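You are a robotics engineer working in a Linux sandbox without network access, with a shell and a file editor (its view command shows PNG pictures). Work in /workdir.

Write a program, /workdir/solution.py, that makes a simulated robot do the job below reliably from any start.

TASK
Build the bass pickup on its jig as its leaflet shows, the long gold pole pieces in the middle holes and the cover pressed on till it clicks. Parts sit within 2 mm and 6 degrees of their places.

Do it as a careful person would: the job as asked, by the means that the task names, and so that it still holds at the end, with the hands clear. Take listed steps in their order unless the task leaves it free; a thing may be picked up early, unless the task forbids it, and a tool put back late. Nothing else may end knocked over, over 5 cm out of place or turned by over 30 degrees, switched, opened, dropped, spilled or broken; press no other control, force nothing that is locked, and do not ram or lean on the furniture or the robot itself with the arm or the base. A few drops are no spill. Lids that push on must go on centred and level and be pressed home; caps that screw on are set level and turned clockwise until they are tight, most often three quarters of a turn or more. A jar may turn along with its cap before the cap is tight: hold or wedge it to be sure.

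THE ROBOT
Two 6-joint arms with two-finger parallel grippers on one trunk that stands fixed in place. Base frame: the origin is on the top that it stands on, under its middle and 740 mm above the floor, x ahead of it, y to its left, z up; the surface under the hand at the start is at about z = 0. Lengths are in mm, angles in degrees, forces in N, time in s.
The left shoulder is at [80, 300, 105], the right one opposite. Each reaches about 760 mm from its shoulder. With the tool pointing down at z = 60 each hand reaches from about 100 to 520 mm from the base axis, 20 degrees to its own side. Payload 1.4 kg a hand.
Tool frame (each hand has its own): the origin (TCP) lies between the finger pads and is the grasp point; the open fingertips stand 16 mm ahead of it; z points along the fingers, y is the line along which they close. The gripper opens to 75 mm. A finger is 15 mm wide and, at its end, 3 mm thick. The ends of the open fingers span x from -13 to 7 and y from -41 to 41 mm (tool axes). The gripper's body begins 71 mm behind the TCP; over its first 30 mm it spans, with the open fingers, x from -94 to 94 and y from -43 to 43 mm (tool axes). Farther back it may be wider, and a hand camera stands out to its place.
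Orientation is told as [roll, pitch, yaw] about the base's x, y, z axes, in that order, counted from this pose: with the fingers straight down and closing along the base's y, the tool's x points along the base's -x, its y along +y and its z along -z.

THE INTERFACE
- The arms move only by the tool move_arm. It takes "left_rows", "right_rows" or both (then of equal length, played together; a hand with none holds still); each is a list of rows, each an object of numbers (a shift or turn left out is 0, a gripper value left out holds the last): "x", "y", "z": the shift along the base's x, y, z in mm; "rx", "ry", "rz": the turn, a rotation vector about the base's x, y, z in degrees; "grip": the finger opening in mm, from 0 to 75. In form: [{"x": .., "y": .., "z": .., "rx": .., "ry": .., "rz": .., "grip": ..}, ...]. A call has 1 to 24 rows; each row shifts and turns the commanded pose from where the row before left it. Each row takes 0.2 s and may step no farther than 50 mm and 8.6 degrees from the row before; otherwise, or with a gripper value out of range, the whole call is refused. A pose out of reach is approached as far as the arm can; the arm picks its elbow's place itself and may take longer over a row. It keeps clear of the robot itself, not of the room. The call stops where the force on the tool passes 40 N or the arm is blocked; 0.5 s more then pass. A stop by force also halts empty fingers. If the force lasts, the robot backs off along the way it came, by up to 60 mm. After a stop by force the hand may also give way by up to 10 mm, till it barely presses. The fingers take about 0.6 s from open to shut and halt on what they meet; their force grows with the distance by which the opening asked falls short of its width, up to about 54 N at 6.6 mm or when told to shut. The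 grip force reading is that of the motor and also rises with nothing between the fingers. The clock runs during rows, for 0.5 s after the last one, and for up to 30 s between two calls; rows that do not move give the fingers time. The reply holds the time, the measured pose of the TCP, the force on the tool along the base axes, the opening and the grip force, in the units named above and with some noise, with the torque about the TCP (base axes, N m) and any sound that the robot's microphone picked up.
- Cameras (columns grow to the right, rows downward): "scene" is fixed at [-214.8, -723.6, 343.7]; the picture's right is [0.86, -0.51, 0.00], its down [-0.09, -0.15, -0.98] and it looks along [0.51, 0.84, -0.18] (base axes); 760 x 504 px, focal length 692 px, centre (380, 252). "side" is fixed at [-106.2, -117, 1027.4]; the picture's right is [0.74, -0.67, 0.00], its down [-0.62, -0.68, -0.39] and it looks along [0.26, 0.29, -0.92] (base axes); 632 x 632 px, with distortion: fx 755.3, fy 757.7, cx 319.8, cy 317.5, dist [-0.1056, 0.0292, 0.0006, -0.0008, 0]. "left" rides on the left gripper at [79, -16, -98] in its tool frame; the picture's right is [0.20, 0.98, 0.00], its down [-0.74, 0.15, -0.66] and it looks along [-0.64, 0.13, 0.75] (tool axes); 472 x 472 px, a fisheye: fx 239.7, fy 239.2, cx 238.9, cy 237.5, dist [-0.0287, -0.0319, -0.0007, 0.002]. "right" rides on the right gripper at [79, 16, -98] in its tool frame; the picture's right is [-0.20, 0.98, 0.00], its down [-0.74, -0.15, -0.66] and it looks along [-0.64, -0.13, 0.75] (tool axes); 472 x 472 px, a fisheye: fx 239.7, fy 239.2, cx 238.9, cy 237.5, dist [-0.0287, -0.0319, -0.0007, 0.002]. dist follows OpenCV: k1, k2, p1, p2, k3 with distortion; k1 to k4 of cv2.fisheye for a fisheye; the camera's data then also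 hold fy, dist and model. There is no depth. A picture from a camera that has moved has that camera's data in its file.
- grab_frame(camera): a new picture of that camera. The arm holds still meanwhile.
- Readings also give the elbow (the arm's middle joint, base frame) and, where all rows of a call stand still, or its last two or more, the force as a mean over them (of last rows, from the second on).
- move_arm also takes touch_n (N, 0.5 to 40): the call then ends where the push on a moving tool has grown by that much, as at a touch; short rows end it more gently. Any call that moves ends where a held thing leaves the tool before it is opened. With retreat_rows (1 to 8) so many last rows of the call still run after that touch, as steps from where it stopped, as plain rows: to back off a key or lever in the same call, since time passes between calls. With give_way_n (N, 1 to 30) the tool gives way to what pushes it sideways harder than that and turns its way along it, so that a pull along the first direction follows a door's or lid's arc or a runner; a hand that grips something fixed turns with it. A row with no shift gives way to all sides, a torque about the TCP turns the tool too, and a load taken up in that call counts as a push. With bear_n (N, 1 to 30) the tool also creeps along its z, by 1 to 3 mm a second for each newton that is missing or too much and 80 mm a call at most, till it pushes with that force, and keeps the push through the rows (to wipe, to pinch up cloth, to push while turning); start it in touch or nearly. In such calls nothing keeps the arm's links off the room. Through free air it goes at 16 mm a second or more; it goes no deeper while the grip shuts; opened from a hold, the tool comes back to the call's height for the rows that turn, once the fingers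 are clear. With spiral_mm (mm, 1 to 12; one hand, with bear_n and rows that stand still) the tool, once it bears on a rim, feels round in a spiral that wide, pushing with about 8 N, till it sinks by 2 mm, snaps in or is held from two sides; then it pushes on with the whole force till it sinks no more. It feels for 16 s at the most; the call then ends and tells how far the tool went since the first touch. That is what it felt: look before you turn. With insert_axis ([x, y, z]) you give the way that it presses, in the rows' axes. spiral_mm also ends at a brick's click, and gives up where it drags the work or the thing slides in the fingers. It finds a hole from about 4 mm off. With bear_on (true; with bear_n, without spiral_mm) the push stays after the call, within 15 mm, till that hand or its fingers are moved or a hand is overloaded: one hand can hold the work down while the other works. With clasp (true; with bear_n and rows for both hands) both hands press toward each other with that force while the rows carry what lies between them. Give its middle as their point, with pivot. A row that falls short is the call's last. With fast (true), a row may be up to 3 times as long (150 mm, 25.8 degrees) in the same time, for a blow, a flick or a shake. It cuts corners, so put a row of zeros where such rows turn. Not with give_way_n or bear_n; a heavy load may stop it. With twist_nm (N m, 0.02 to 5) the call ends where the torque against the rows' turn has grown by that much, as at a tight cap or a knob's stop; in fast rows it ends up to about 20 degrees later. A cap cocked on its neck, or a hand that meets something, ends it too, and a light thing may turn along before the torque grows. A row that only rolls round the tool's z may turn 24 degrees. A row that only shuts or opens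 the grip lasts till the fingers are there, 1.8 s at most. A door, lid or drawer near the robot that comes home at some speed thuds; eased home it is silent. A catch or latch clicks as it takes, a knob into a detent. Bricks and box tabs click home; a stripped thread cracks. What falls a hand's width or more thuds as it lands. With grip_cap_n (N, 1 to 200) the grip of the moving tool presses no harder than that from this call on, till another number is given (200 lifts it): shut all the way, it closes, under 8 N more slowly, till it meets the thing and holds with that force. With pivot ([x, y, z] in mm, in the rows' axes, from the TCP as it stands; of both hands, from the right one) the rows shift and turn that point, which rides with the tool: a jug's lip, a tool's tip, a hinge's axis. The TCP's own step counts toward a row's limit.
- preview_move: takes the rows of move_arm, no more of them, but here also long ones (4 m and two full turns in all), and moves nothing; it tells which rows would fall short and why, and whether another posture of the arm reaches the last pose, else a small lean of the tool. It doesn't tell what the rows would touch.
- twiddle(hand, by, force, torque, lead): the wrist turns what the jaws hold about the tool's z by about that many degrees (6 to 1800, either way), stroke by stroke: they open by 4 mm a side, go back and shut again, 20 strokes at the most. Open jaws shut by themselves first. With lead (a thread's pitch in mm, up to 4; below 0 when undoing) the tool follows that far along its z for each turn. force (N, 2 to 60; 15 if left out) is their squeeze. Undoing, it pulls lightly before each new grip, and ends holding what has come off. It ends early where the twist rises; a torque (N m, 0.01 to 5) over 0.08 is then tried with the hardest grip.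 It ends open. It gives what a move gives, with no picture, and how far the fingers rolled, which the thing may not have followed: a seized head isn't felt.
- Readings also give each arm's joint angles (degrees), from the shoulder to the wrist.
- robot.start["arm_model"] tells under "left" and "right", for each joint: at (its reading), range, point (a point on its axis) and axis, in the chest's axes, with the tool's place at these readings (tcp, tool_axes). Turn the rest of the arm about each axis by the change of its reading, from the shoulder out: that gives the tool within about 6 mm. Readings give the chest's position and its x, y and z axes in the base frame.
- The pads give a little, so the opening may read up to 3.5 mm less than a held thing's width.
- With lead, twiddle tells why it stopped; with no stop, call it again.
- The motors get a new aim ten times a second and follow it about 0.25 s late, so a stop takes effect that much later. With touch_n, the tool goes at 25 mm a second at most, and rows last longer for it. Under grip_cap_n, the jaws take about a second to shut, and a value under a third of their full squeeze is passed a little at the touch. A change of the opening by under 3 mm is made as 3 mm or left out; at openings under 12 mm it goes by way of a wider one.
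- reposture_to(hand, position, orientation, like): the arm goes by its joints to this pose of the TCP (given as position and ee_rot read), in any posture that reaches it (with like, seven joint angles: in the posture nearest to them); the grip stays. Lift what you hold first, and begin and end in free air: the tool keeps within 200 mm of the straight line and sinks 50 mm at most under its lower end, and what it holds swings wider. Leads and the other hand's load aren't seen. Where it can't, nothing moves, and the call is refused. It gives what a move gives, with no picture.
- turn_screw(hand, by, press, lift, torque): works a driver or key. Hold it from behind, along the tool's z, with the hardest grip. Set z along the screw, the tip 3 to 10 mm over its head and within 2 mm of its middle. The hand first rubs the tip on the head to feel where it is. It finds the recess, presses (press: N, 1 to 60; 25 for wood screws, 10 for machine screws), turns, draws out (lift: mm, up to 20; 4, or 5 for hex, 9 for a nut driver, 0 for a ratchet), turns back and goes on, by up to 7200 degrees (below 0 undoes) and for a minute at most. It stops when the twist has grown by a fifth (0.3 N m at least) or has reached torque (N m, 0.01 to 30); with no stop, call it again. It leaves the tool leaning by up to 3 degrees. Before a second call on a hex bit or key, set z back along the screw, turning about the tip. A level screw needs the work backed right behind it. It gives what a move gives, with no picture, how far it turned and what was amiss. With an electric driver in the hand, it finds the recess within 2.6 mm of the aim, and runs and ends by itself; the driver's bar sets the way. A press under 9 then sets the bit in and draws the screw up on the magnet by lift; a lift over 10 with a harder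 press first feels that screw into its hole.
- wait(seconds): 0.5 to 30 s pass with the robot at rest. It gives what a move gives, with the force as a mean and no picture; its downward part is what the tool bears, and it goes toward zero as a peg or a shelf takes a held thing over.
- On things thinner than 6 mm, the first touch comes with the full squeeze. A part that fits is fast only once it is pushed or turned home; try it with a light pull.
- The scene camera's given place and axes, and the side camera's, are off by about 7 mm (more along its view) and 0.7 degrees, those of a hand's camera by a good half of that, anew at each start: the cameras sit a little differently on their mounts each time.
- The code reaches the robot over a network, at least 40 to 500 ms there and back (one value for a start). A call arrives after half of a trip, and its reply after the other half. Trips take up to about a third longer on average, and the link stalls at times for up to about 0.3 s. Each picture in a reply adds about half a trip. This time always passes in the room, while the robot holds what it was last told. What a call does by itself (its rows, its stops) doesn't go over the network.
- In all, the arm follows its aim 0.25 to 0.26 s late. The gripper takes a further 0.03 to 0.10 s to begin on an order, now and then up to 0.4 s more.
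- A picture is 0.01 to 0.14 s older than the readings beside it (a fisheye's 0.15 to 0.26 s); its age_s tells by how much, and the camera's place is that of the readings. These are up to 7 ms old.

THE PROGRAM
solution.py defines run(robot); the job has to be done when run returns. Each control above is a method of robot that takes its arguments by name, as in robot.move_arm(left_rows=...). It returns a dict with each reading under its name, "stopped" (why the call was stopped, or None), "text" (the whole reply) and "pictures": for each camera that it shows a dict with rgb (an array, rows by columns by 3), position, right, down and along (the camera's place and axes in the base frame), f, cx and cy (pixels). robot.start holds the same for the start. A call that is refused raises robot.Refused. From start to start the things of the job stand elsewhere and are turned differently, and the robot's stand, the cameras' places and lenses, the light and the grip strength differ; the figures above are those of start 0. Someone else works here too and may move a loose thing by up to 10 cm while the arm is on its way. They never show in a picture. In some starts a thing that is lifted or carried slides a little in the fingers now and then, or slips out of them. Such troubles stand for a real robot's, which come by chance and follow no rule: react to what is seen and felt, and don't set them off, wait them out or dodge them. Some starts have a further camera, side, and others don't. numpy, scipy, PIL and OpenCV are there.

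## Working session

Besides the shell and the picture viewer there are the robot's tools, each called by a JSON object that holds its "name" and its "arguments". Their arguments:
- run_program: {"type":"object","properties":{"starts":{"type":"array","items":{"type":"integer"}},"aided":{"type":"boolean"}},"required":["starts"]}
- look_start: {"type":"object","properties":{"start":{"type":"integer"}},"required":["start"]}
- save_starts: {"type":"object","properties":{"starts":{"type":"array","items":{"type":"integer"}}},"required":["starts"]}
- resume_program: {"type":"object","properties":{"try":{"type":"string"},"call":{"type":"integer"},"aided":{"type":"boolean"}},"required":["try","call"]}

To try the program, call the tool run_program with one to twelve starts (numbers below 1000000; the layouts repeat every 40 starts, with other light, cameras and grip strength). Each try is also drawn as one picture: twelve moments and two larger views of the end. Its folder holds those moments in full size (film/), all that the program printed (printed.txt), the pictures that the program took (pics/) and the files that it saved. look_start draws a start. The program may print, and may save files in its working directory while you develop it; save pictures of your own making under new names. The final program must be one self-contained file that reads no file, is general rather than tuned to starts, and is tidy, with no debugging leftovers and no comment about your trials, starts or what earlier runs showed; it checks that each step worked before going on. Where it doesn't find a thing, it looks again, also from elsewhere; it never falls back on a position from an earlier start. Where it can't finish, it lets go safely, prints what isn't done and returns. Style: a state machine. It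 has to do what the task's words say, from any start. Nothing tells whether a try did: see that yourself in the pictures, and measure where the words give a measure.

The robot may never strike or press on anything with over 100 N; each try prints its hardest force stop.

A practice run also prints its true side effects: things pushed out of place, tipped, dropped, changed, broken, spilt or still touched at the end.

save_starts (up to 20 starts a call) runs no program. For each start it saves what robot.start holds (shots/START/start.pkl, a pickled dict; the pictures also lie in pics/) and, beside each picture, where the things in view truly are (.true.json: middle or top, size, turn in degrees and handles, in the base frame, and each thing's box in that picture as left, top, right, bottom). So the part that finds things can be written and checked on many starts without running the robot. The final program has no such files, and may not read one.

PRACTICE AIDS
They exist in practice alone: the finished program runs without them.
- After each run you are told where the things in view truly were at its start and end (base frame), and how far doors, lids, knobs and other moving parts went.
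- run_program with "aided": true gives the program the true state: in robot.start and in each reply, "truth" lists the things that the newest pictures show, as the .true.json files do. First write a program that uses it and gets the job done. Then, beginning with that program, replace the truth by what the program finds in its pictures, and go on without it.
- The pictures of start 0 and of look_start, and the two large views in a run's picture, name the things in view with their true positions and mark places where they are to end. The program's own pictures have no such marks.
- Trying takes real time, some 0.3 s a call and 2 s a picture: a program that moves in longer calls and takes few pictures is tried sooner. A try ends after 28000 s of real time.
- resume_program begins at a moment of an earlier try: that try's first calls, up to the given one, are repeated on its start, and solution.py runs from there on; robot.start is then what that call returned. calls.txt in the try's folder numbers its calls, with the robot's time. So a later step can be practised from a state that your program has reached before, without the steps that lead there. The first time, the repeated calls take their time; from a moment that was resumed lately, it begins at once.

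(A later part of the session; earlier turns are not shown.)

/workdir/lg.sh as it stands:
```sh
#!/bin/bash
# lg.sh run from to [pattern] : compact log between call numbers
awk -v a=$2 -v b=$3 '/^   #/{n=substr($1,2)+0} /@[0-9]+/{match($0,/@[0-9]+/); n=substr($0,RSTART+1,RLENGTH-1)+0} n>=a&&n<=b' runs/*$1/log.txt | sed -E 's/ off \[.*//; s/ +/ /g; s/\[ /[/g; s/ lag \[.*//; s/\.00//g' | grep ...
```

{"name": "run_program", "arguments": {"starts": [2,3,4,5,6,7,8,9,10,11,12,14]}}

```text
start 2: the program ran to its end; ended at 551 s after 317 calls; force stops 0; side effects: none; picture: runs/016_start2/film.png
truly, at the start (base frame, mm): brass baseplate middle [55.0, 483.0, 22.0], turned -52.0 degrees; black coil middle [75.0, 494.0, 8.0], turned -101.0 degrees; cream coil middle [412.0, 596.0, 8.0], turned -124.0 degrees; short silver pole piece middle [235.0, 231.0, 16.0], turned -115.0 degrees; long gold pole piece middle [325.0, 235.0, 17.0], turned -115.0 degrees; long gold pole piece middle [216.0, 286.0, 17.0], turned -115.0 degrees; short silver pole piece middle [272.0, 214.0, 16.0], turned -115.0 degrees; short silver pole piece middle [289.0, 252.0, 16.0], turned -115.0 degrees; long gold pole piece middle [199.0, 247.0, 17.0], turned -115.0 degrees; long gold pole piece middle [308.0, 197.0, 17.0], turned -115.0 degrees; short silver pole piece middle [253.0, 269.0, 16.0], turned -115.0 degrees; blue pickup cover middle [401.0, 434.0, 9.0], turned -66.0 degrees; pole piece holder middle [262.0, 241.0, 6.0], turned -115.0 degrees; bass pickup leaflet middle [588.0, 378.0, 133.0], turned -95.0 degrees; cream pickup ring middle [385.0, 92.0, 18.0], turned -90.0 degrees; guitar body leaflet middle [643.0, -275.0, 183.0], turned -90.0 degrees
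truly, at the end (base frame, mm): brass baseplate middle [260.0, 410.0, 35.0], turned -90.0 degrees; black coil middle [248.0, 409.0, 39.0], turned -90.0 degrees; cream coil middle [272.0, 409.0, 39.0], turned -90.0 degrees; short silver pole piece middle [248.0, 381.0, 40.0], turned -89.0 degrees; long gold pole piece middle [272.0, 419.0, 42.0], turned -105.0 degrees; long gold pole piece middle [248.0, 419.0, 42.0], turned -149.0 degrees; short silver pole piece middle [272.0, 381.0, 40.0], turned -91.0 degrees; short silver pole piece middle [273.0, 438.0, 40.0], turned -103.0 degrees; long gold pole piece middle [248.0, 400.0, 42.0], turned -135.0 degrees; long gold pole piece middle [272.0, 400.0, 42.0], turned -90.0 degrees; short silver pole piece middle [249.0, 438.0, 40.0], turned -104.0 degrees; blue pickup cover middle [260.0, 410.0, 40.0], turned 90.0 degrees; pole piece holder middle [262.0, 241.0, 6.0], turned -114.0 degrees; guitar body leaflet middle [643.0, -275.0, 183.0], turned -90.0 degrees; baseplate rest middle [235.0, 578.0, 8.0], turned -90.0 degrees; guitar bridge middle [280.0, -540.0, 8.0], turned -90.0 degrees
built 12 calls 317 sim 551 real 746 click True ['9:gold pole did not go in']

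start 3: the program ran to its end; ended at 652 s after 322 calls; force stops 0; side effects: none; picture: runs/016_start3/film.png
truly, at the start (base frame, mm): brass baseplate middle [380.0, 224.0, 23.0], turned 166.0 degrees; black coil middle [134.0, 138.0, 8.0], turned -163.0 degrees; cream coil middle [395.0, 228.0, 8.0], turned -156.0 degrees; short silver pole piece middle [341.0, -83.0, 16.0], turned -99.0 degrees; long gold pole piece middle [426.0, -54.0, 17.0], turned -99.0 degrees; long gold pole piece middle [307.0, -36.0, 17.0], turned -99.0 degrees; short silver pole piece middle [380.0, -89.0, 16.0], turned -99.0 degrees; short silver pole piece middle [387.0, -48.0, 16.0], turned -99.0 degrees; long gold pole piece middle [301.0, -77.0, 17.0], turned -99.0 degrees; long gold pole piece middle [420.0, -95.0, 17.0], turned -99.0 degrees; short silver pole piece middle [347.0, -42.0, 16.0], turned -99.0 degrees; blue pickup cover middle [358.0, 60.0, 9.0], turned 96.0 degrees; cream pickup ring middle [385.0, -292.0, 18.0], turned -90.0 degrees; ribbed parts board middle [430.0, -250.0, 7.0], turned -90.0 degrees; cream pickup ring middle [385.0, -208.0, 18.0], turned -90.0 degrees; white pickguard middle [481.0, -248.0, 16.0], turned -90.0 degrees
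truly, at the end (base frame, mm): brass baseplate middle [260.0, 111.0, 35.0], turned 90.0 degrees; black coil middle [248.0, 111.0, 39.0], turned 90.0 degrees; cream coil middle [272.0, 111.0, 39.0], turned 90.0 degrees; short silver pole piece middle [248.0, 82.0, 40.0], turned -136.0 degrees; long gold pole piece middle [272.0, 120.0, 42.0], turned -60.0 degrees; long gold pole piece middle [248.0, 120.0, 42.0], turned -45.0 degrees; short silver pole piece middle [272.0, 82.0, 40.0], turned -44.0 degrees; short silver pole piece middle [272.0, 139.0, 40.0], turned -60.0 degrees; long gold pole piece middle [247.0, 101.0, 42.0], turned -45.0 degrees; long gold pole piece middle [272.0, 101.0, 42.0], turned -59.0 degrees; short silver pole piece middle [247.0, 139.0, 40.0], turned -45.0 degrees; blue pickup cover middle [260.0, 110.0, 40.0], turned 90.0 degrees; cream pickup ring middle [385.0, -292.0, 18.0], turned -90.0 degrees; ribbed parts board middle [430.0, -250.0, 7.0], turned -90.0 degrees; cream pickup ring middle [385.0, -208.0, 18.0], turned -90.0 degrees; white pickguard middle [481.0, -248.0, 16.0], turned -90.0 degrees
built 12 calls 322 sim 652 real 834 click True ['4:silver pole did not go in', '5:silver pole did not go in']

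start 4: the program ran to its end; ended at 547 s after 298 calls; force stops 0; side effects: none; picture: runs/016_start4/film.png
truly, at the start (base frame, mm): brass baseplate middle [351.0, 55.0, 25.0], turned 158.0 degrees; black coil middle [155.0, 224.0, 8.0], turned -73.0 degrees; cream coil middle [379.0, 215.0, 8.0], turned 144.0 degrees; short silver pole piece middle [317.0, -96.0, 16.0], turned -70.0 degrees; long gold pole piece middle [378.0, -29.0, 17.0], turned -70.0 degrees; long gold pole piece middle [265.0, -71.0, 17.0], turned -70.0 degrees; short silver pole piece middle [355.0, -82.0, 16.0], turned -70.0 degrees; short silver pole piece middle [340.0, -43.0, 16.0], turned -70.0 degrees; long gold pole piece middle [280.0, -110.0, 17.0], turned -70.0 degrees; long gold pole piece middle [392.0, -68.0, 17.0], turned -70.0 degrees; short silver pole piece middle [303.0, -57.0, 16.0], turned -70.0 degrees; blue pickup cover middle [379.0, 105.0, 9.0], turned -94.0 degrees; cream pickup ring middle [385.0, -292.0, 18.0], turned -90.0 degrees; ribbed parts board middle [430.0, -250.0, 7.0], turned -90.0 degrees; cream pickup ring middle [385.0, -208.0, 18.0], turned -90.0 degrees; white pickguard middle [481.0, -248.0, 16.0], turned -90.0 degrees
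truly, at the end (base frame, mm): brass baseplate middle [260.0, 111.0, 35.0], turned 90.0 degrees; black coil middle [248.0, 111.0, 39.0], turned -90.0 degrees; cream coil middle [272.0, 111.0, 39.0], turned 90.0 degrees; short silver pole piece middle [272.0, 139.0, 40.0], turned -121.0 degrees; long gold pole piece middle [248.0, 101.0, 42.0], turned -104.0 degrees; long gold pole piece middle [272.0, 101.0, 42.0], turned -14.0 degrees; short silver pole piece middle [248.0, 139.0, 40.0], turned -15.0 degrees; short silver pole piece middle [248.0, 82.0, 40.0], turned -166.0 degrees; long gold pole piece middle [272.0, 120.0, 42.0], turned -105.0 degrees; long gold pole piece middle [248.0, 120.0, 42.0], turned -14.0 degrees; short silver pole piece middle [272.0, 82.0, 40.0], turned -104.0 degrees; blue pickup cover middle [260.0, 110.0, 40.0], turned -90.0 degrees; cream pickup ring middle [385.0, -292.0, 18.0], turned -90.0 degrees; ribbed parts board middle [430.0, -250.0, 7.0], turned -90.0 degrees; cream pickup ring middle [385.0, -208.0, 18.0], turned -90.0 degrees; white pickguard middle [481.0, -248.0, 16.0], turned -90.0 degrees
built 12 calls 298 sim 547 real 726 click True []

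start 5: the program ran to its end; ended at 678 s after 311 calls; force stops 0; side effects: none; picture: runs/016_start5/film.png
truly, at the start (base frame, mm): brass baseplate middle [417.0, 74.0, 26.0], turned 70.0 degrees; black coil middle [112.0, 149.0, 8.0], turned -106.0 degrees; cream coil middle [375.0, 316.0, 8.0], turned -114.0 degrees; short silver pole piece middle [243.0, -98.0, 16.0], turned -81.0 degrees; long gold pole piece middle [315.0, -44.0, 17.0], turned -81.0 degrees; long gold pole piece middle [197.0, -62.0, 17.0], turned -81.0 degrees; short silver pole piece middle [282.0, -91.0, 16.0], turned -81.0 degrees; short silver pole piece middle [276.0, -50.0, 16.0], turned -81.0 degrees; long gold pole piece middle [203.0, -104.0, 17.0], turned -81.0 degrees; long gold pole piece middle [322.0, -85.0, 17.0], turned -81.0 degrees; short silver pole piece middle [236.0, -56.0, 16.0], turned -81.0 degrees; blue pickup cover middle [397.0, 91.0, 9.0], turned -73.0 degrees; cream pickup ring middle [385.0, -292.0, 18.0], turned -90.0 degrees; ribbed parts board middle [430.0, -250.0, 7.0], turned -90.0 degrees; cream pickup ring middle [385.0, -208.0, 18.0], turned -90.0 degrees; white pickguard middle [481.0, -248.0, 16.0], turned -90.0 degrees
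truly, at the end (base frame, mm): brass baseplate middle [260.0, 110.0, 35.0], turned 90.0 degrees; black coil middle [248.0, 110.0, 39.0], turned -90.0 degrees; cream coil middle [272.0, 110.0, 39.0], turned 90.0 degrees; short silver pole piece middle [272.0, 139.0, 40.0], turned -14.0 degrees; long gold pole piece middle [248.0, 101.0, 42.0], turned -30.0 degrees; long gold pole piece middle [272.0, 101.0, 42.0], turned -13.0 degrees; short silver pole piece middle [248.0, 139.0, 40.0], turned -31.0 degrees; short silver pole piece middle [248.0, 82.0, 40.0], turned -30.0 degrees; long gold pole piece middle [272.0, 120.0, 42.0], turned -13.0 degrees; long gold pole piece middle [248.0, 120.0, 42.0], turned -31.0 degrees; short silver pole piece middle [272.0, 82.0, 40.0], turned -14.0 degrees; blue pickup cover middle [260.0, 110.0, 40.0], turned -90.0 degrees; cream pickup ring middle [385.0, -292.0, 18.0], turned -90.0 degrees; ribbed parts board middle [430.0, -250.0, 7.0], turned -90.0 degrees; cream pickup ring middle [385.0, -208.0, 18.0], turned -90.0 degrees; white pickguard middle [481.0, -248.0, 16.0], turned -90.0 degrees
built 12 calls 311 sim 678 real 819 click True []

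start 6: the program ran to its end; ended at 56 s after 20 calls; force stops 1, the hardest at 40 N; side effects: none; picture: runs/016_start6/film.png
truly, at the start (base frame, mm): brass baseplate middle [213.0, 208.0, 20.0], turned -97.0 degrees; black coil middle [365.0, 311.0, 8.0], turned 174.0 degrees; cream coil middle [385.0, 214.0, 8.0], turned -57.0 degrees; short silver pole piece middle [311.0, -54.0, 16.0], turned -83.0 degrees; long gold pole piece middle [386.0, -3.0, 17.0], turned -83.0 degrees; long gold pole piece middle [266.0, -17.0, 17.0], turned -83.0 degrees; short silver pole piece middle [351.0, -49.0, 16.0], turned -83.0 degrees; short silver pole piece middle [346.0, -8.0, 16.0], turned -83.0 degrees; long gold pole piece middle [271.0, -59.0, 17.0], turned -83.0 degrees; long gold pole piece middle [391.0, -45.0, 17.0], turned -83.0 degrees; short silver pole piece middle [306.0, -12.0, 16.0], turned -83.0 degrees; blue pickup cover middle [375.0, 93.0, 9.0], turned -95.0 degrees; cream pickup ring middle [385.0, -292.0, 18.0], turned -90.0 degrees; ribbed parts board middle [430.0, -250.0, 7.0], turned -90.0 degrees; cream pickup ring middle [385.0, -208.0, 18.0], turned -90.0 degrees; white pickguard middle [481.0, -248.0, 16.0], turned -90.0 degrees
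truly, at the end (base frame, mm): brass baseplate middle [243.0, 205.0, 22.0], turned -155.0 degrees; black coil middle [365.0, 311.0, 8.0], turned 174.0 degrees; cream coil middle [385.0, 214.0, 8.0], turned -57.0 degrees; short silver pole piece middle [311.0, -54.0, 16.0], turned -83.0 degrees; long gold pole piece middle [386.0, -3.0, 17.0], turned -83.0 degrees; long gold pole piece middle [266.0, -17.0, 17.0], turned -83.0 degrees; short silver pole piece middle [351.0, -49.0, 16.0], turned -83.0 degrees; short silver pole piece middle [346.0, -8.0, 16.0], turned -83.0 degrees; long gold pole piece middle [271.0, -59.0, 17.0], turned -83.0 degrees; long gold pole piece middle [391.0, -45.0, 17.0], turned -83.0 degrees; short silver pole piece middle [306.0, -12.0, 16.0], turned -83.0 degrees; blue pickup cover middle [375.0, 93.0, 9.0], turned -95.0 degrees; cream pickup ring middle [385.0, -292.0, 18.0], turned -90.0 degrees; baseplate rest middle [255.0, 271.0, 8.0], turned -97.0 degrees; ribbed parts board middle [430.0, -250.0, 7.0], turned -90.0 degrees; cream pickup ring middle [385.0, -208.0, 18.0], turned -90.0 degrees
Stopped because the arm was stopped (stopped in row 1 (left hand): the force on the tool passed its limit at 40 N (the readings are from after the stop); the commanded pose is now the measured one).
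Not done: baseplate, cream coil, black coil, silver pole, silver pole, silver pole, silver pole, gold pole, gold pole, gold pole, gold pole, cover
built 0 calls 20 sim 56 real 74 click False ['0:arm was stopped (stopped in row 1 (left hand): the force']

start 7: the program ran to its end; ended at 545 s after 306 calls; force stops 0; side effects: none; picture: runs/016_start7/film.png
truly, at the start (base frame, mm): brass baseplate middle [153.0, 459.0, 22.0], turned -23.0 degrees; black coil middle [303.0, 518.0, 8.0], turned -142.0 degrees; cream coil middle [367.0, 414.0, 8.0], turned -106.0 degrees; short silver pole piece middle [243.0, 148.0, 16.0], turned -89.0 degrees; long gold pole piece middle [323.0, 191.0, 17.0], turned -89.0 degrees; long gold pole piece middle [203.0, 190.0, 17.0], turned -89.0 degrees; short silver pole piece middle [283.0, 149.0, 16.0], turned -89.0 degrees; short silver pole piece middle [283.0, 191.0, 16.0], turned -89.0 degrees; long gold pole piece middle [203.0, 148.0, 17.0], turned -89.0 degrees; long gold pole piece middle [323.0, 149.0, 17.0], turned -89.0 degrees; short silver pole piece middle [243.0, 190.0, 16.0], turned -89.0 degrees; blue pickup cover middle [366.0, 277.0, 9.0], turned -99.0 degrees; bass pickup leaflet middle [527.0, 326.0, 133.0], turned -87.0 degrees; pole piece holder middle [263.0, 170.0, 6.0], turned -89.0 degrees; cream pickup ring middle [385.0, -92.0, 18.0], turned -90.0 degrees; preamp battery middle [275.0, -125.0, 9.0], turned 0.0 degrees
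truly, at the end (base frame, mm): brass baseplate middle [260.0, 309.0, 35.0], turned -90.0 degrees; black coil middle [248.0, 309.0, 39.0], turned -90.0 degrees; cream coil middle [272.0, 309.0, 39.0], turned -90.0 degrees; short silver pole piece middle [272.0, 338.0, 40.0], turned -45.0 degrees; long gold pole piece middle [248.0, 300.0, 42.0], turned -60.0 degrees; long gold pole piece middle [272.0, 300.0, 42.0], turned -45.0 degrees; short silver pole piece middle [248.0, 338.0, 40.0], turned -45.0 degrees; short silver pole piece middle [248.0, 281.0, 40.0], turned -60.0 degrees; long gold pole piece middle [272.0, 319.0, 42.0], turned -32.0 degrees; long gold pole piece middle [248.0, 319.0, 42.0], turned -45.0 degrees; short silver pole piece middle [272.0, 281.0, 40.0], turned -59.0 degrees; blue pickup cover middle [260.0, 309.0, 40.0], turned 90.0 degrees; pole piece holder middle [264.0, 169.0, 6.0], turned -89.0 degrees; cream pickup ring middle [385.0, -92.0, 18.0], turned -90.0 degrees; preamp battery middle [275.0, -125.0, 9.0], turned 0.0 degrees; baseplate rest middle [189.0, 482.0, 8.0], turned -112.0 degrees
built 12 calls 306 sim 545 real 743 click True ['4:silver pole did not go in', '4:silver pole did not go in', '7:gold pole did not go in']

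start 8: the program ran to its end; ended at 366 s after 225 calls; force stops 0; side effects: none; picture: runs/016_start8/film.png
truly, at the start (base frame, mm): brass baseplate middle [385.0, 226.0, 17.0], turned -46.0 degrees; black coil middle [62.0, 150.0, 8.0], turned 93.0 degrees; cream coil middle [154.0, 107.0, 8.0], turned 18.0 degrees; short silver pole piece middle [285.0, -76.0, 16.0], turned -65.0 degrees; long gold pole piece middle [339.0, -4.0, 17.0], turned -65.0 degrees; long gold pole piece middle [231.0, -55.0, 17.0], turned -65.0 degrees; short silver pole piece middle [321.0, -59.0, 16.0], turned -65.0 degrees; short silver pole piece middle [303.0, -21.0, 16.0], turned -65.0 degrees; long gold pole piece middle [249.0, -93.0, 17.0], turned -65.0 degrees; long gold pole piece middle [357.0, -42.0, 17.0], turned -65.0 degrees; short silver pole piece middle [267.0, -38.0, 16.0], turned -65.0 degrees; blue pickup cover middle [372.0, 137.0, 9.0], turned -97.0 degrees; cream pickup ring middle [385.0, -292.0, 18.0], turned -90.0 degrees; ribbed parts board middle [430.0, -250.0, 7.0], turned -90.0 degrees; cream pickup ring middle [385.0, -208.0, 18.0], turned -90.0 degrees; white pickguard middle [481.0, -248.0, 16.0], turned -90.0 degrees
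truly, at the end (base frame, mm): brass baseplate middle [260.0, 110.0, 35.0], turned -90.0 degrees; black coil middle [62.0, 150.0, 8.0], turned 93.0 degrees; cream coil middle [271.0, 110.0, 39.0], turned -90.0 degrees; short silver pole piece middle [285.0, -76.0, 16.0], turned -65.0 degrees; long gold pole piece middle [339.0, -4.0, 17.0], turned -65.0 degrees; long gold pole piece middle [231.0, -55.0, 17.0], turned -65.0 degrees; short silver pole piece middle [321.0, -59.0, 16.0], turned -65.0 degrees; short silver pole piece middle [303.0, -21.0, 16.0], turned -65.0 degrees; long gold pole piece middle [249.0, -93.0, 17.0], turned -65.0 degrees; long gold pole piece middle [357.0, -42.0, 17.0], turned -65.0 degrees; short silver pole piece middle [267.0, -38.0, 16.0], turned -65.0 degrees; blue pickup cover middle [372.0, 137.0, 9.0], turned -97.0 degrees; cream pickup ring middle [385.0, -292.0, 18.0], turned -90.0 degrees; ribbed parts board middle [430.0, -250.0, 7.0], turned -90.0 degrees; cream pickup ring middle [385.0, -208.0, 18.0], turned -90.0 degrees; white pickguard middle [481.0, -248.0, 16.0], turned -90.0 degrees
Stopped because the fingers did not get over the black coil.
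Not done: black coil, silver pole, silver pole, silver pole, silver pole, gold pole, gold pole, gold pole, gold pole, cover
built 2 calls 225 sim 366 real 393 click False ['2:fingers did not get over the black coil', '2:fingers did not get over the black coil', '2:fingers did not get over the black coil', '2:fingers did not get over the black coil', '2:fingers did not get over the black coil', '2:fingers did not get over the black coil']

start 9: the program ran to its end; ended at 725 s after 352 calls; force stops 0; side effects: none; picture: runs/016_start9/film.png
truly, at the start (base frame, mm): brass baseplate middle [131.0, 126.0, 23.0], turned 147.0 degrees; black coil middle [157.0, 161.0, 8.0], turned 69.0 degrees; cream coil middle [365.0, 324.0, 8.0], turned 38.0 degrees; short silver pole piece middle [180.0, -66.0, 16.0], turned -103.0 degrees; long gold pole piece middle [267.0, -44.0, 17.0], turned -103.0 degrees; long gold pole piece middle [150.0, -16.0, 17.0], turned -103.0 degrees; short silver pole piece middle [219.0, -75.0, 16.0], turned -103.0 degrees; short silver pole piece middle [228.0, -35.0, 16.0], turned -103.0 degrees; long gold pole piece middle [141.0, -57.0, 17.0], turned -103.0 degrees; long gold pole piece middle [257.0, -85.0, 17.0], turned -103.0 degrees; short silver pole piece middle [189.0, -25.0, 16.0], turned -103.0 degrees; blue pickup cover middle [378.0, 138.0, 9.0], turned 2.0 degrees; cream pickup ring middle [385.0, -292.0, 18.0], turned -90.0 degrees; ribbed parts board middle [430.0, -250.0, 7.0], turned -90.0 degrees; cream pickup ring middle [385.0, -208.0, 18.0], turned -90.0 degrees; white pickguard middle [481.0, -248.0, 16.0], turned -90.0 degrees
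truly, at the end (base frame, mm): brass baseplate middle [261.0, 110.0, 35.0], turned 90.0 degrees; black coil middle [249.0, 110.0, 39.0], turned 90.0 degrees; cream coil middle [273.0, 110.0, 39.0], turned -90.0 degrees; short silver pole piece middle [249.0, 81.0, 40.0], turned -122.0 degrees; long gold pole piece middle [273.0, 120.0, 42.0], turned -45.0 degrees; long gold pole piece middle [249.0, 119.0, 42.0], turned -120.0 degrees; short silver pole piece middle [273.0, 81.0, 40.0], turned -120.0 degrees; short silver pole piece middle [273.0, 138.0, 40.0], turned -32.0 degrees; long gold pole piece middle [249.0, 100.0, 42.0], turned -105.0 degrees; long gold pole piece middle [273.0, 101.0, 42.0], turned -123.0 degrees; short silver pole piece middle [249.0, 139.0, 40.0], turned -124.0 degrees; blue pickup cover middle [261.0, 110.0, 40.0], turned -90.0 degrees; cream pickup ring middle [385.0, -292.0, 18.0], turned -90.0 degrees; ribbed parts board middle [430.0, -250.0, 7.0], turned -90.0 degrees; cream pickup ring middle [385.0, -208.0, 18.0], turned -90.0 degrees; white pickguard middle [481.0, -248.0, 16.0], turned -90.0 degrees
built 12 calls 352 sim 725 real 877 click True ['11:cover did not go down', '11:cover did not go down']

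start 10: the program ran to its end; ended at 694 s after 328 calls; force stops 0; side effects: none; picture: runs/016_start10/film.png
truly, at the start (base frame, mm): brass baseplate middle [407.0, 104.0, 26.0], turned 77.0 degrees; black coil middle [324.0, 262.0, 8.0], turned 100.0 degrees; cream coil middle [449.0, 319.0, 8.0], turned 67.0 degrees; short silver pole piece middle [156.0, -87.0, 16.0], turned -116.0 degrees; long gold pole piece middle [247.0, -84.0, 17.0], turned -116.0 degrees; long gold pole piece middle [139.0, -31.0, 17.0], turned -116.0 degrees; short silver pole piece middle [192.0, -104.0, 16.0], turned -116.0 degrees; short silver pole piece middle [211.0, -66.0, 16.0], turned -116.0 degrees; long gold pole piece middle [120.0, -69.0, 17.0], turned -116.0 degrees; long gold pole piece middle [228.0, -122.0, 17.0], turned -116.0 degrees; short silver pole piece middle [175.0, -49.0, 16.0], turned -116.0 degrees; blue pickup cover middle [413.0, 73.0, 9.0], turned -72.0 degrees; cream pickup ring middle [385.0, -292.0, 18.0], turned -90.0 degrees; ribbed parts board middle [430.0, -250.0, 7.0], turned -90.0 degrees; cream pickup ring middle [385.0, -208.0, 18.0], turned -90.0 degrees; white pickguard middle [481.0, -248.0, 16.0], turned -90.0 degrees
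truly, at the end (base frame, mm): brass baseplate middle [260.0, 111.0, 35.0], turned 90.0 degrees; black coil middle [248.0, 110.0, 39.0], turned 90.0 degrees; cream coil middle [272.0, 110.0, 39.0], turned -90.0 degrees; short silver pole piece middle [247.0, 82.0, 40.0], turned -135.0 degrees; long gold pole piece middle [272.0, 120.0, 42.0], turned -102.0 degrees; long gold pole piece middle [247.0, 120.0, 42.0], turned -45.0 degrees; short silver pole piece middle [272.0, 82.0, 40.0], turned -45.0 degrees; short silver pole piece middle [272.0, 139.0, 40.0], turned -44.0 degrees; long gold pole piece middle [248.0, 101.0, 42.0], turned -31.0 degrees; long gold pole piece middle [272.0, 101.0, 42.0], turned -44.0 degrees; short silver pole piece middle [248.0, 139.0, 40.0], turned -45.0 degrees; blue pickup cover middle [260.0, 111.0, 40.0], turned -90.0 degrees; cream pickup ring middle [385.0, -292.0, 18.0], turned -90.0 degrees; ribbed parts board middle [430.0, -250.0, 7.0], turned -90.0 degrees; cream pickup ring middle [385.0, -208.0, 18.0], turned -90.0 degrees; white pickguard middle [481.0, -248.0, 16.0], turned -90.0 degrees
built 12 calls 328 sim 694 real 839 click True ['9:gold pole did not go in']

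start 11: the program ran to its end; ended at 641 s after 308 calls; force stops 0; side effects: none; picture: runs/016_start11/film.png
truly, at the start (base frame, mm): brass baseplate middle [374.0, 367.0, 17.0], turned 126.0 degrees; black coil middle [136.0, 158.0, 8.0], turned -35.0 degrees; cream coil middle [415.0, 353.0, 8.0], turned -94.0 degrees; short silver pole piece middle [355.0, -9.0, 16.0], turned -53.0 degrees; long gold pole piece middle [393.0, 73.0, 17.0], turned -53.0 degrees; long gold pole piece middle [298.0, 0.0, 17.0], turned -53.0 degrees; short silver pole piece middle [387.0, 15.0, 16.0], turned -53.0 degrees; short silver pole piece middle [361.0, 48.0, 16.0], turned -53.0 degrees; long gold pole piece middle [323.0, -33.0, 17.0], turned -53.0 degrees; long gold pole piece middle [419.0, 39.0, 17.0], turned -53.0 degrees; short silver pole piece middle [330.0, 24.0, 16.0], turned -53.0 degrees; blue pickup cover middle [382.0, 217.0, 9.0], turned 58.0 degrees; cream pickup ring middle [385.0, -242.0, 18.0], turned -90.0 degrees; ribbed parts board middle [430.0, -200.0, 7.0], turned -90.0 degrees; white pickguard middle [481.0, -198.0, 16.0], turned -90.0 degrees; preamp battery middle [275.0, -275.0, 9.0], turned 0.0 degrees
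truly, at the end (base frame, mm): brass baseplate middle [260.0, 160.0, 35.0], turned 90.0 degrees; black coil middle [247.0, 161.0, 39.0], turned -90.0 degrees; cream coil middle [271.0, 161.0, 39.0], turned -90.0 degrees; short silver pole piece middle [271.0, 189.0, 40.0], turned 0.0 degrees; long gold pole piece middle [247.0, 151.0, 42.0], turned 1.0 degrees; long gold pole piece middle [272.0, 151.0, 42.0], turned 1.0 degrees; short silver pole piece middle [247.0, 189.0, 40.0], turned -13.0 degrees; short silver pole piece middle [248.0, 132.0, 40.0], turned -14.0 degrees; long gold pole piece middle [271.0, 170.0, 42.0], turned 0.0 degrees; long gold pole piece middle [247.0, 170.0, 42.0], turned 76.0 degrees; short silver pole piece middle [272.0, 132.0, 40.0], turned 0.0 degrees; blue pickup cover middle [260.0, 160.0, 40.0], turned -90.0 degrees; cream pickup ring middle [385.0, -242.0, 18.0], turned -90.0 degrees; ribbed parts board middle [430.0, -200.0, 7.0], turned -90.0 degrees; white pickguard middle [481.0, -198.0, 16.0], turned -90.0 degrees; preamp battery middle [275.0, -275.0, 9.0], turned 0.0 degrees
built 12 calls 308 sim 641 real 769 click True ['1:cream coil was not where it had been seen']

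start 12: the program ran to its end; ended at 606 s after 300 calls; force stops 0; side effects: none; picture: runs/016_start12/film.png
truly, at the start (base frame, mm): brass baseplate middle [380.0, 278.0, 22.0], turned 155.0 degrees; black coil middle [87.0, 153.0, 8.0], turned -178.0 degrees; cream coil middle [412.0, 248.0, 8.0], turned -65.0 degrees; short silver pole piece middle [269.0, -84.0, 16.0], turned -57.0 degrees; long gold pole piece middle [313.0, -6.0, 17.0], turned -57.0 degrees; long gold pole piece middle [212.0, -71.0, 17.0], turned -57.0 degrees; short silver pole piece middle [302.0, -63.0, 16.0], turned -57.0 degrees; short silver pole piece middle [279.0, -27.0, 16.0], turned -57.0 degrees; long gold pole piece middle [235.0, -106.0, 17.0], turned -57.0 degrees; long gold pole piece middle [336.0, -41.0, 17.0], turned -57.0 degrees; short silver pole piece middle [246.0, -49.0, 16.0], turned -57.0 degrees; blue pickup cover middle [396.0, 112.0, 9.0], turned -95.0 degrees; cream pickup ring middle [385.0, -292.0, 18.0], turned -90.0 degrees; ribbed parts board middle [430.0, -250.0, 7.0], turned -90.0 degrees; cream pickup ring middle [385.0, -208.0, 18.0], turned -90.0 degrees; white pickguard middle [481.0, -248.0, 16.0], turned -90.0 degrees
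truly, at the end (base frame, mm): brass baseplate middle [260.0, 111.0, 35.0], turned 90.0 degrees; black coil middle [248.0, 111.0, 39.0], turned 90.0 degrees; cream coil middle [272.0, 110.0, 39.0], turned -90.0 degrees; short silver pole piece middle [272.0, 139.0, 40.0], turned 0.0 degrees; long gold pole piece middle [248.0, 101.0, 42.0], turned -103.0 degrees; long gold pole piece middle [272.0, 101.0, 42.0], turned 15.0 degrees; short silver pole piece middle [248.0, 139.0, 40.0], turned 0.0 degrees; short silver pole piece middle [248.0, 82.0, 40.0], turned -90.0 degrees; long gold pole piece middle [272.0, 120.0, 42.0], turned 13.0 degrees; long gold pole piece middle [248.0, 120.0, 42.0], turned 45.0 degrees; short silver pole piece middle [272.0, 82.0, 40.0], turned -90.0 degrees; blue pickup cover middle [260.0, 110.0, 40.0], turned -90.0 degrees; cream pickup ring middle [385.0, -292.0, 18.0], turned -90.0 degrees; ribbed parts board middle [430.0, -250.0, 7.0], turned -90.0 degrees; cream pickup ring middle [385.0, -208.0, 18.0], turned -90.0 degrees; white pickguard middle [481.0, -248.0, 16.0], turned -90.0 degrees
built 12 calls 300 sim 606 real 794 click True []

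start 14: the program ran to its end; ended at 317 s after 170 calls; force stops 0; side effects: none; picture: runs/016_start14/film.png
truly, at the start (base frame, mm): brass baseplate middle [191.0, 186.0, 16.0], turned 113.0 degrees; black coil middle [292.0, 286.0, 8.0], turned -103.0 degrees; cream coil middle [382.0, 304.0, 8.0], turned 9.0 degrees; short silver pole piece middle [282.0, -69.0, 16.0], turned -66.0 degrees; long gold pole piece middle [339.0, 2.0, 17.0], turned -66.0 degrees; long gold pole piece middle [229.0, -47.0, 17.0], turned -66.0 degrees; short silver pole piece middle [319.0, -53.0, 16.0], turned -66.0 degrees; short silver pole piece middle [302.0, -14.0, 16.0], turned -66.0 degrees; long gold pole piece middle [246.0, -85.0, 17.0], turned -66.0 degrees; long gold pole piece middle [356.0, -36.0, 17.0], turned -66.0 degrees; short silver pole piece middle [265.0, -30.0, 16.0], turned -66.0 degrees; blue pickup cover middle [377.0, 162.0, 9.0], turned 0.0 degrees; cream pickup ring middle [385.0, -292.0, 18.0], turned -90.0 degrees; ribbed parts board middle [430.0, -250.0, 7.0], turned -90.0 degrees; cream pickup ring middle [385.0, -208.0, 18.0], turned -90.0 degrees; white pickguard middle [481.0, -248.0, 16.0], turned -90.0 degrees
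truly, at the end (base frame, mm): brass baseplate middle [191.0, 186.0, 16.0], turned 113.0 degrees; black coil middle [292.0, 286.0, 8.0], turned -103.0 degrees; cream coil middle [382.0, 304.0, 8.0], turned 9.0 degrees; short silver pole piece middle [282.0, -69.0, 16.0], turned -66.0 degrees; long gold pole piece middle [339.0, 2.0, 17.0], turned -66.0 degrees; long gold pole piece middle [229.0, -47.0, 17.0], turned -66.0 degrees; short silver pole piece middle [319.0, -53.0, 16.0], turned -66.0 degrees; short silver pole piece middle [302.0, -14.0, 16.0], turned -66.0 degrees; long gold pole piece middle [246.0, -85.0, 17.0], turned -66.0 degrees; long gold pole piece middle [356.0, -36.0, 17.0], turned -66.0 degrees; short silver pole piece middle [265.0, -30.0, 16.0], turned -66.0 degrees; blue pickup cover middle [377.0, 162.0, 9.0], turned 0.0 degrees; cream pickup ring middle [385.0, -292.0, 18.0], turned -90.0 degrees; baseplate rest middle [235.0, 278.0, 8.0], turned -90.0 degrees; ribbed parts board middle [430.0, -250.0, 7.0], turned -90.0 degrees; cream pickup ring middle [385.0, -208.0, 18.0], turned -90.0 degrees
Stopped because the fingers did not get over the baseplate.
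Not done: baseplate, cream coil, black coil, silver pole, silver pole, silver pole, silver pole, gold pole, gold pole, gold pole, gold pole, cover
built 0 calls 170 sim 317 real 320 click False ['0:fingers did not get over the baseplate', '0:fingers did not get over the baseplate', '0:fingers did not get over the baseplate', '0:fingers did not get over the baseplate', '0:fingers did not get over the baseplate', '0:fingers did not get over the baseplate']
```

```bash
cd /workdir && echo == 6; ./lg.sh 016_start6 10 21; echo == 14; ./lg.sh 016_start14 8 30
```

```text
== 6
 #10 t32 move n22 [259.8, 106.5, 107.0] F [0.4, 1.3, 2.4] g 75.0 0.1 
 arrive q [40 4 104 69 95 53] miss [0.37 0.15 -0.25 0.30 0.52 0.43]
 detect@11 jig [255.36 104.95 -0.46 -0.32 -0.31 -90.53] sup 0.91 col 0.96 seen 1 d216
 detect@11 baseplate [212.65 203.82 13 -25.19 1.73 82.55] sup 0.95 col 1 seen 1 d230
 detect@11 cream coil [381.27 208.35 -0.59 0.27 -0.36 123.30] sup 1 col 1 seen 0.71 d316
 detect@11 rack [322.71 -36.05 0.94 -0.19 0.29 5.96] sup 0.97 col 0.83 seen 1 d269
STATE search 0
STATE inspect 0
 #12 t39 move n18 [216.9, 203.9, 108.0] F [0.6, 2.2, 3.1] g 75.0 0.1 
 arrive q [32 -15 121 68 90 -2] miss [-0.24 0.05 -0.33 0.41 -0.46 -0.34]
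 detect@13 baseplate [212.52 206.23 12.68 -25.05 1.54 82.47] sup 0.98 col 1 seen 1 d206
 detect@13 cream coil [378.23 209.99 -0.25 0.89 -1.02 127.82] sup 0.86 col 1 seen 0.36 d317
 detect@13 black coil [360.45 307.32 0.74 0.82 -0.56 173.29] sup 0.93 col 1 seen 1 d308
 detect@13 cover [370.49 89.48 -2.32 0.37 -0.21 83.87] sup 1 col 1 seen 1 d346
STATE approach 0
 >plan_grasp best (0.8, array([-2, 0, 15.70, 180, 0, -0]))
 #14 t46 move n22 [205.8, 204.0, 49.7] F [1.2, 1.1, 4.4] g 67.0 0.1 
 arrive q [62 -34 150 47 110 -40] miss [-0.08 0.32 -0.25 0.18 -0.15 -0.19]
 fit@15 sight_source d [-1.88 -1.72 1.94 -0.53 0.01 0.33] sup 0.91 col 0.86 seen 1
 >approach error [-1.36 -3.71 9.08 -0.80 -0.13 -0.53]
 #16 t49 move n8 [205.7, 202.6, 40.5] F [1.9, 0.4, 4.1] g 67.0 0.1 
 arrive q [62 -33 152 43 110 -39] miss [0.08 -0.27 0.01 0.17 0.07 0.26]
 fit@17 sight_source d [-0.28 0.17 0.32 -0.26 -0.04 -0] sup 0.92 col 0.82 seen 1
 >approach error [-0.48 -0.20 0.32 -0.14 0.11 0.22]
STATE take 0
 #18 t52 move n7 [206.9, 202.5, 33.9] F [-8.5, -0.4, 14.3] g 67.0 0.2 
 #19 t53 move n2 [198.1, 223.5, 27.6] F [-1.3, 3.2, 0.1] g 24.7 0.0 stopped in row 1 (left hand): the force on the tool passed its limit at 40 N (the readings are from af
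RETRY 0 the arm was stopped (stopped in row 1 (left hand): the force on the tool passed its limit at 40 N (the readings are from after the stop); the commanded pose is no
STATE recover 0
 #20 t56 move n11 [204.8, 210.8, 96.5] F [1.4, 0.9, -4.1] g 24.8 0.1 stops so far: 1, the hardest at 40 N
STATE give_up 0
== 14
 #8 t22 move n21 [262.5, 115.8, 104.3] F [0.9, 1.1, 3.0] g 75.0 0.0 
 arrive q [42 8 100 70 89 -2] miss [0.12 -0.15 0.45 -0.47 0.05 0.03]
 detect@9 jig [269.54 109.15 0.17 -0.22 -0.27 -90.23] sup 0.93 col 0.91 seen 0.98 d202
 detect@9 baseplate [203.23 185.11 8.93 -9.63 4.86 112.89] sup 1 col 0.94 seen 0.65 d180
 detect@9 cream coil [392.60 302.54 0.01 0.44 0.21 8.74] sup 1 col 0.63 seen 1 d305
 detect@9 black coil [302.69 284.64 0.71 0.21 0.40 76.53] sup 0.99 col 1 seen 0.83 d249
 detect@9 rack [301.75 -42.29 1.03 -0.03 0.11 23.67] sup 1 col 0.94 seen 0.73 d285
 detect@9 cover [386.77 161.06 -0.62 -0.10 0.25 0.05] sup 0.99 col 1 seen 0.80 d262
 #10 t30 move n22 [260.5, 115.9, 107.1] F [1.1, 0.9, 3.2] g 75.0 0.1 
 arrive q [37 5 103 72 93 53] miss [0.12 0.08 -0.38 0.41 0.18 0.23]
 detect@11 jig [270.41 108.17 -0.66 -0.11 -0.21 -90.15] sup 0.92 col 0.93 seen 1 d205
 detect@11 baseplate [203.19 184.86 8.76 -10.94 4.40 113.10] sup 0.97 col 1 seen 1 d213
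 detect@11 black coil [302.64 283.21 0.62 0.60 0.53 76.41] sup 0.96 col 1 seen 0.95 d301
 detect@11 rack [301.41 -42.69 1.18 0.15 -0.12 23.77] sup 0.98 col 0.94 seen 0.80 d242
 detect@11 cover [386.78 159.89 -0.51 -0.30 0.34 0.09] sup 0.97 col 1 seen 1 d280
STATE search 0
STATE inspect 0
 #12 t37 move n18 [195.1, 190.9, 105.3] F [1.3, 2.1, 3.1] g 75.0 0.2 
 arrive q [39 -14 121 71 89 -2] miss [-0.13 0.18 -0.08 -0.11 -0.01 -0.20]
 detect@13 baseplate [203.61 186.34 9.55 -11.44 4.65 112.89] sup 0.97 col 0.82 seen 1 d195
 detect@13 cream coil [392.53 303.65 1.70 0.14 -0.13 8.54] sup 0.99 col 0.61 seen 1 d328
 detect@13 black coil [302.05 286.15 1.90 0.98 0.21 76.07] sup 0.99 col 1 seen 1 d258
 detect@13 cover [388.45 161.24 -1.31 0.03 -0.23 0.16] sup 0.97 col 1 seen 0.54 d323
STATE approach 0
 >plan_grasp best (1.3, array([-2, 0, 15.70, 180, 0, -0]))
 #14 t44 move n17 [190.9, 192.9, 47.9] F [2.7, 2.0, 3.0] g 67.0 0.1 
 arrive q [52 -16 137 54 99 -16] miss [-0.15 -0.28 -0.51 0.75 -0.11 -0.12]
 fit@15 sight_source d [-0.88 -0.16 0.12 0.17 0.31 0.22] sup 0.84 col 0.90 seen 1
 >approach error [0.28 -2.86 14.41 0.09 -0.28 -0.18]
 #16 t46 move n9 [191.0, 190.2, 42.5] F [0.8, -2.2, 2.6] g 67.0 0.0 left hand out of reach, approached as far as the arm can: row 5 (row 5: the arm would meet the robot's
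 arrive q [52 -15 139 51 99 -17] miss [-0.18 -1.05 -1.64 2.15 -0.70 -0.17]
 fit@17 sight_source d [0.14 0.06 -0.26 0.42 -0.01 0.08] sup 0.86 col 0.90 seen 1
 >approach error [2.70 -0.68 9.46 -0.11 0.67 0.01]
 #18 t48 move n9 [191.5, 188.9, 39.6] F [0.0, 0.0, 4.1] g 67.0 0.1 left hand out of reach, approached as far as the arm can: row 7 (row 7: the arm would meet the robot's 
 arrive q [52 -15 139 51 98 -17] miss [-0.88 -1.29 -1.03 1.06 -1.92 -1.39]
 fit@19 sight_source d [0.30 -0.19 0.11 -0.28 -0.10 -0.20] sup 0.85 col 0.89 seen 1
 >approach error [4.11 -0.14 6.42 -1.69 1.67 -0.15]
 #20 t51 move n9 [191.2, 189.2, 39.5] F [0.0, 1.2, 2.6] g 67.0 0.1 left hand out of reach, approached as far as the arm can: row 7 (row 7: the arm would meet the robot's 
 arrive q [52 -15 139 51 99 -17] miss [-1.09 -1.27 -1.04 1.08 -2.22 -1.41]
 fit@21 sight_source d [-0.51 -0.10 -0.19 0.06 -0.08 0.17] sup 0.87 col 0.86 seen 1
 >approach error [3.16 0.18 6.58 -1.63 1.66 -0.34]
 #22 t54 move n9 [192.1, 190.1, 39.6] F [1.4, 1.2, 3.7] g 67.0 0.1 
 arrive q [52 -15 139 51 99 -17] miss [-0.96 -1.06 -1.12 1.33 -1.71 -1.70]
 fit@23 sight_source d [-0.16 0.21 0.13 -0.15 0.17 -0.12] sup 0.88 col 0.86 seen 1
 >approach error [2.51 -1.31 6.37 -1.47 0.93 -0.50]
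 #24 t57 move n9 [190.6, 190.1, 39.9] F [0.2, 0.2, 1.3] g 67.0 0.0 left hand out of reach, approached as far as the arm can: row 7 (row 7: the arm would meet the robot's 
 arrive q [52 -15 139 51 99 -17] miss [-0.87 -0.96 -1.25 1.70 -1.87 -1.45]
 fit@25 sight_source d [0.11 0.09 0.40 0.26 0.08 0.01] sup 0.87 col 0.87 seen 1
 >approach error [2.13 0.09 6.53 -1.32 0.76 -0.53]
 #26 t59 move n9 [191.1, 189.7, 40.4] F [1.0, 1.9, 2.5] g 67.0 0.1 left hand out of reach, approached as far as the arm can: row 7 (row 7: the arm would meet the robot's 
 arrive q [52 -15 139 51 98 -17] miss [-0.72 -1.17 -1.13 1.41 -1.61 -1.30]
RETRY 0 the fingers did not get over the baseplate
STATE inspect 0
 #27 t61 move n7 [192.5, 189.2, 99.5] F [0.5, 0.8, -3.5] g 67.0 0.0 
 #28 t65 move n16 [195.2, 189.4, 110.2] F [1.1, 0.6, 3.4] g 75.0 0.0 
 arrive q [39 -14 121 71 89 -2] miss [-0.39 -0.77 -0.55 0.21 -0.96 -0.73]
 detect@29 baseplate [203.65 185.93 8.89 -10.95 4.93 112.98] sup 0.98 col 0.80 seen 1 d199
 detect@29 cream coil [393.29 303.93 0.65 0.21 -0.14 8.71] sup 0.99 col 1 seen 1 d331
 detect@29 black coil [302.31 285.97 1.12 0.84 0.29 76.27] sup 0.99 col 1 seen 1 d261
 detect@29 cover [387 161.54 -0.20 -0.26 0.45 0.19] sup 0.98 col 1 seen 0.48 d323
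STATE approach 0
 >plan_grasp best (1.3, array([-2, 0, 15.70, 180, 0, -0]))
 #30 t72 move n17 [190.8, 192.3, 46.9] F [0.9, 2.0, 3.2] g 67.0 0.0 
 arrive q [52 -16 137 54 99 -17] miss [0.21 -0.30 -0.32 0.53 0.14 0.44]
```

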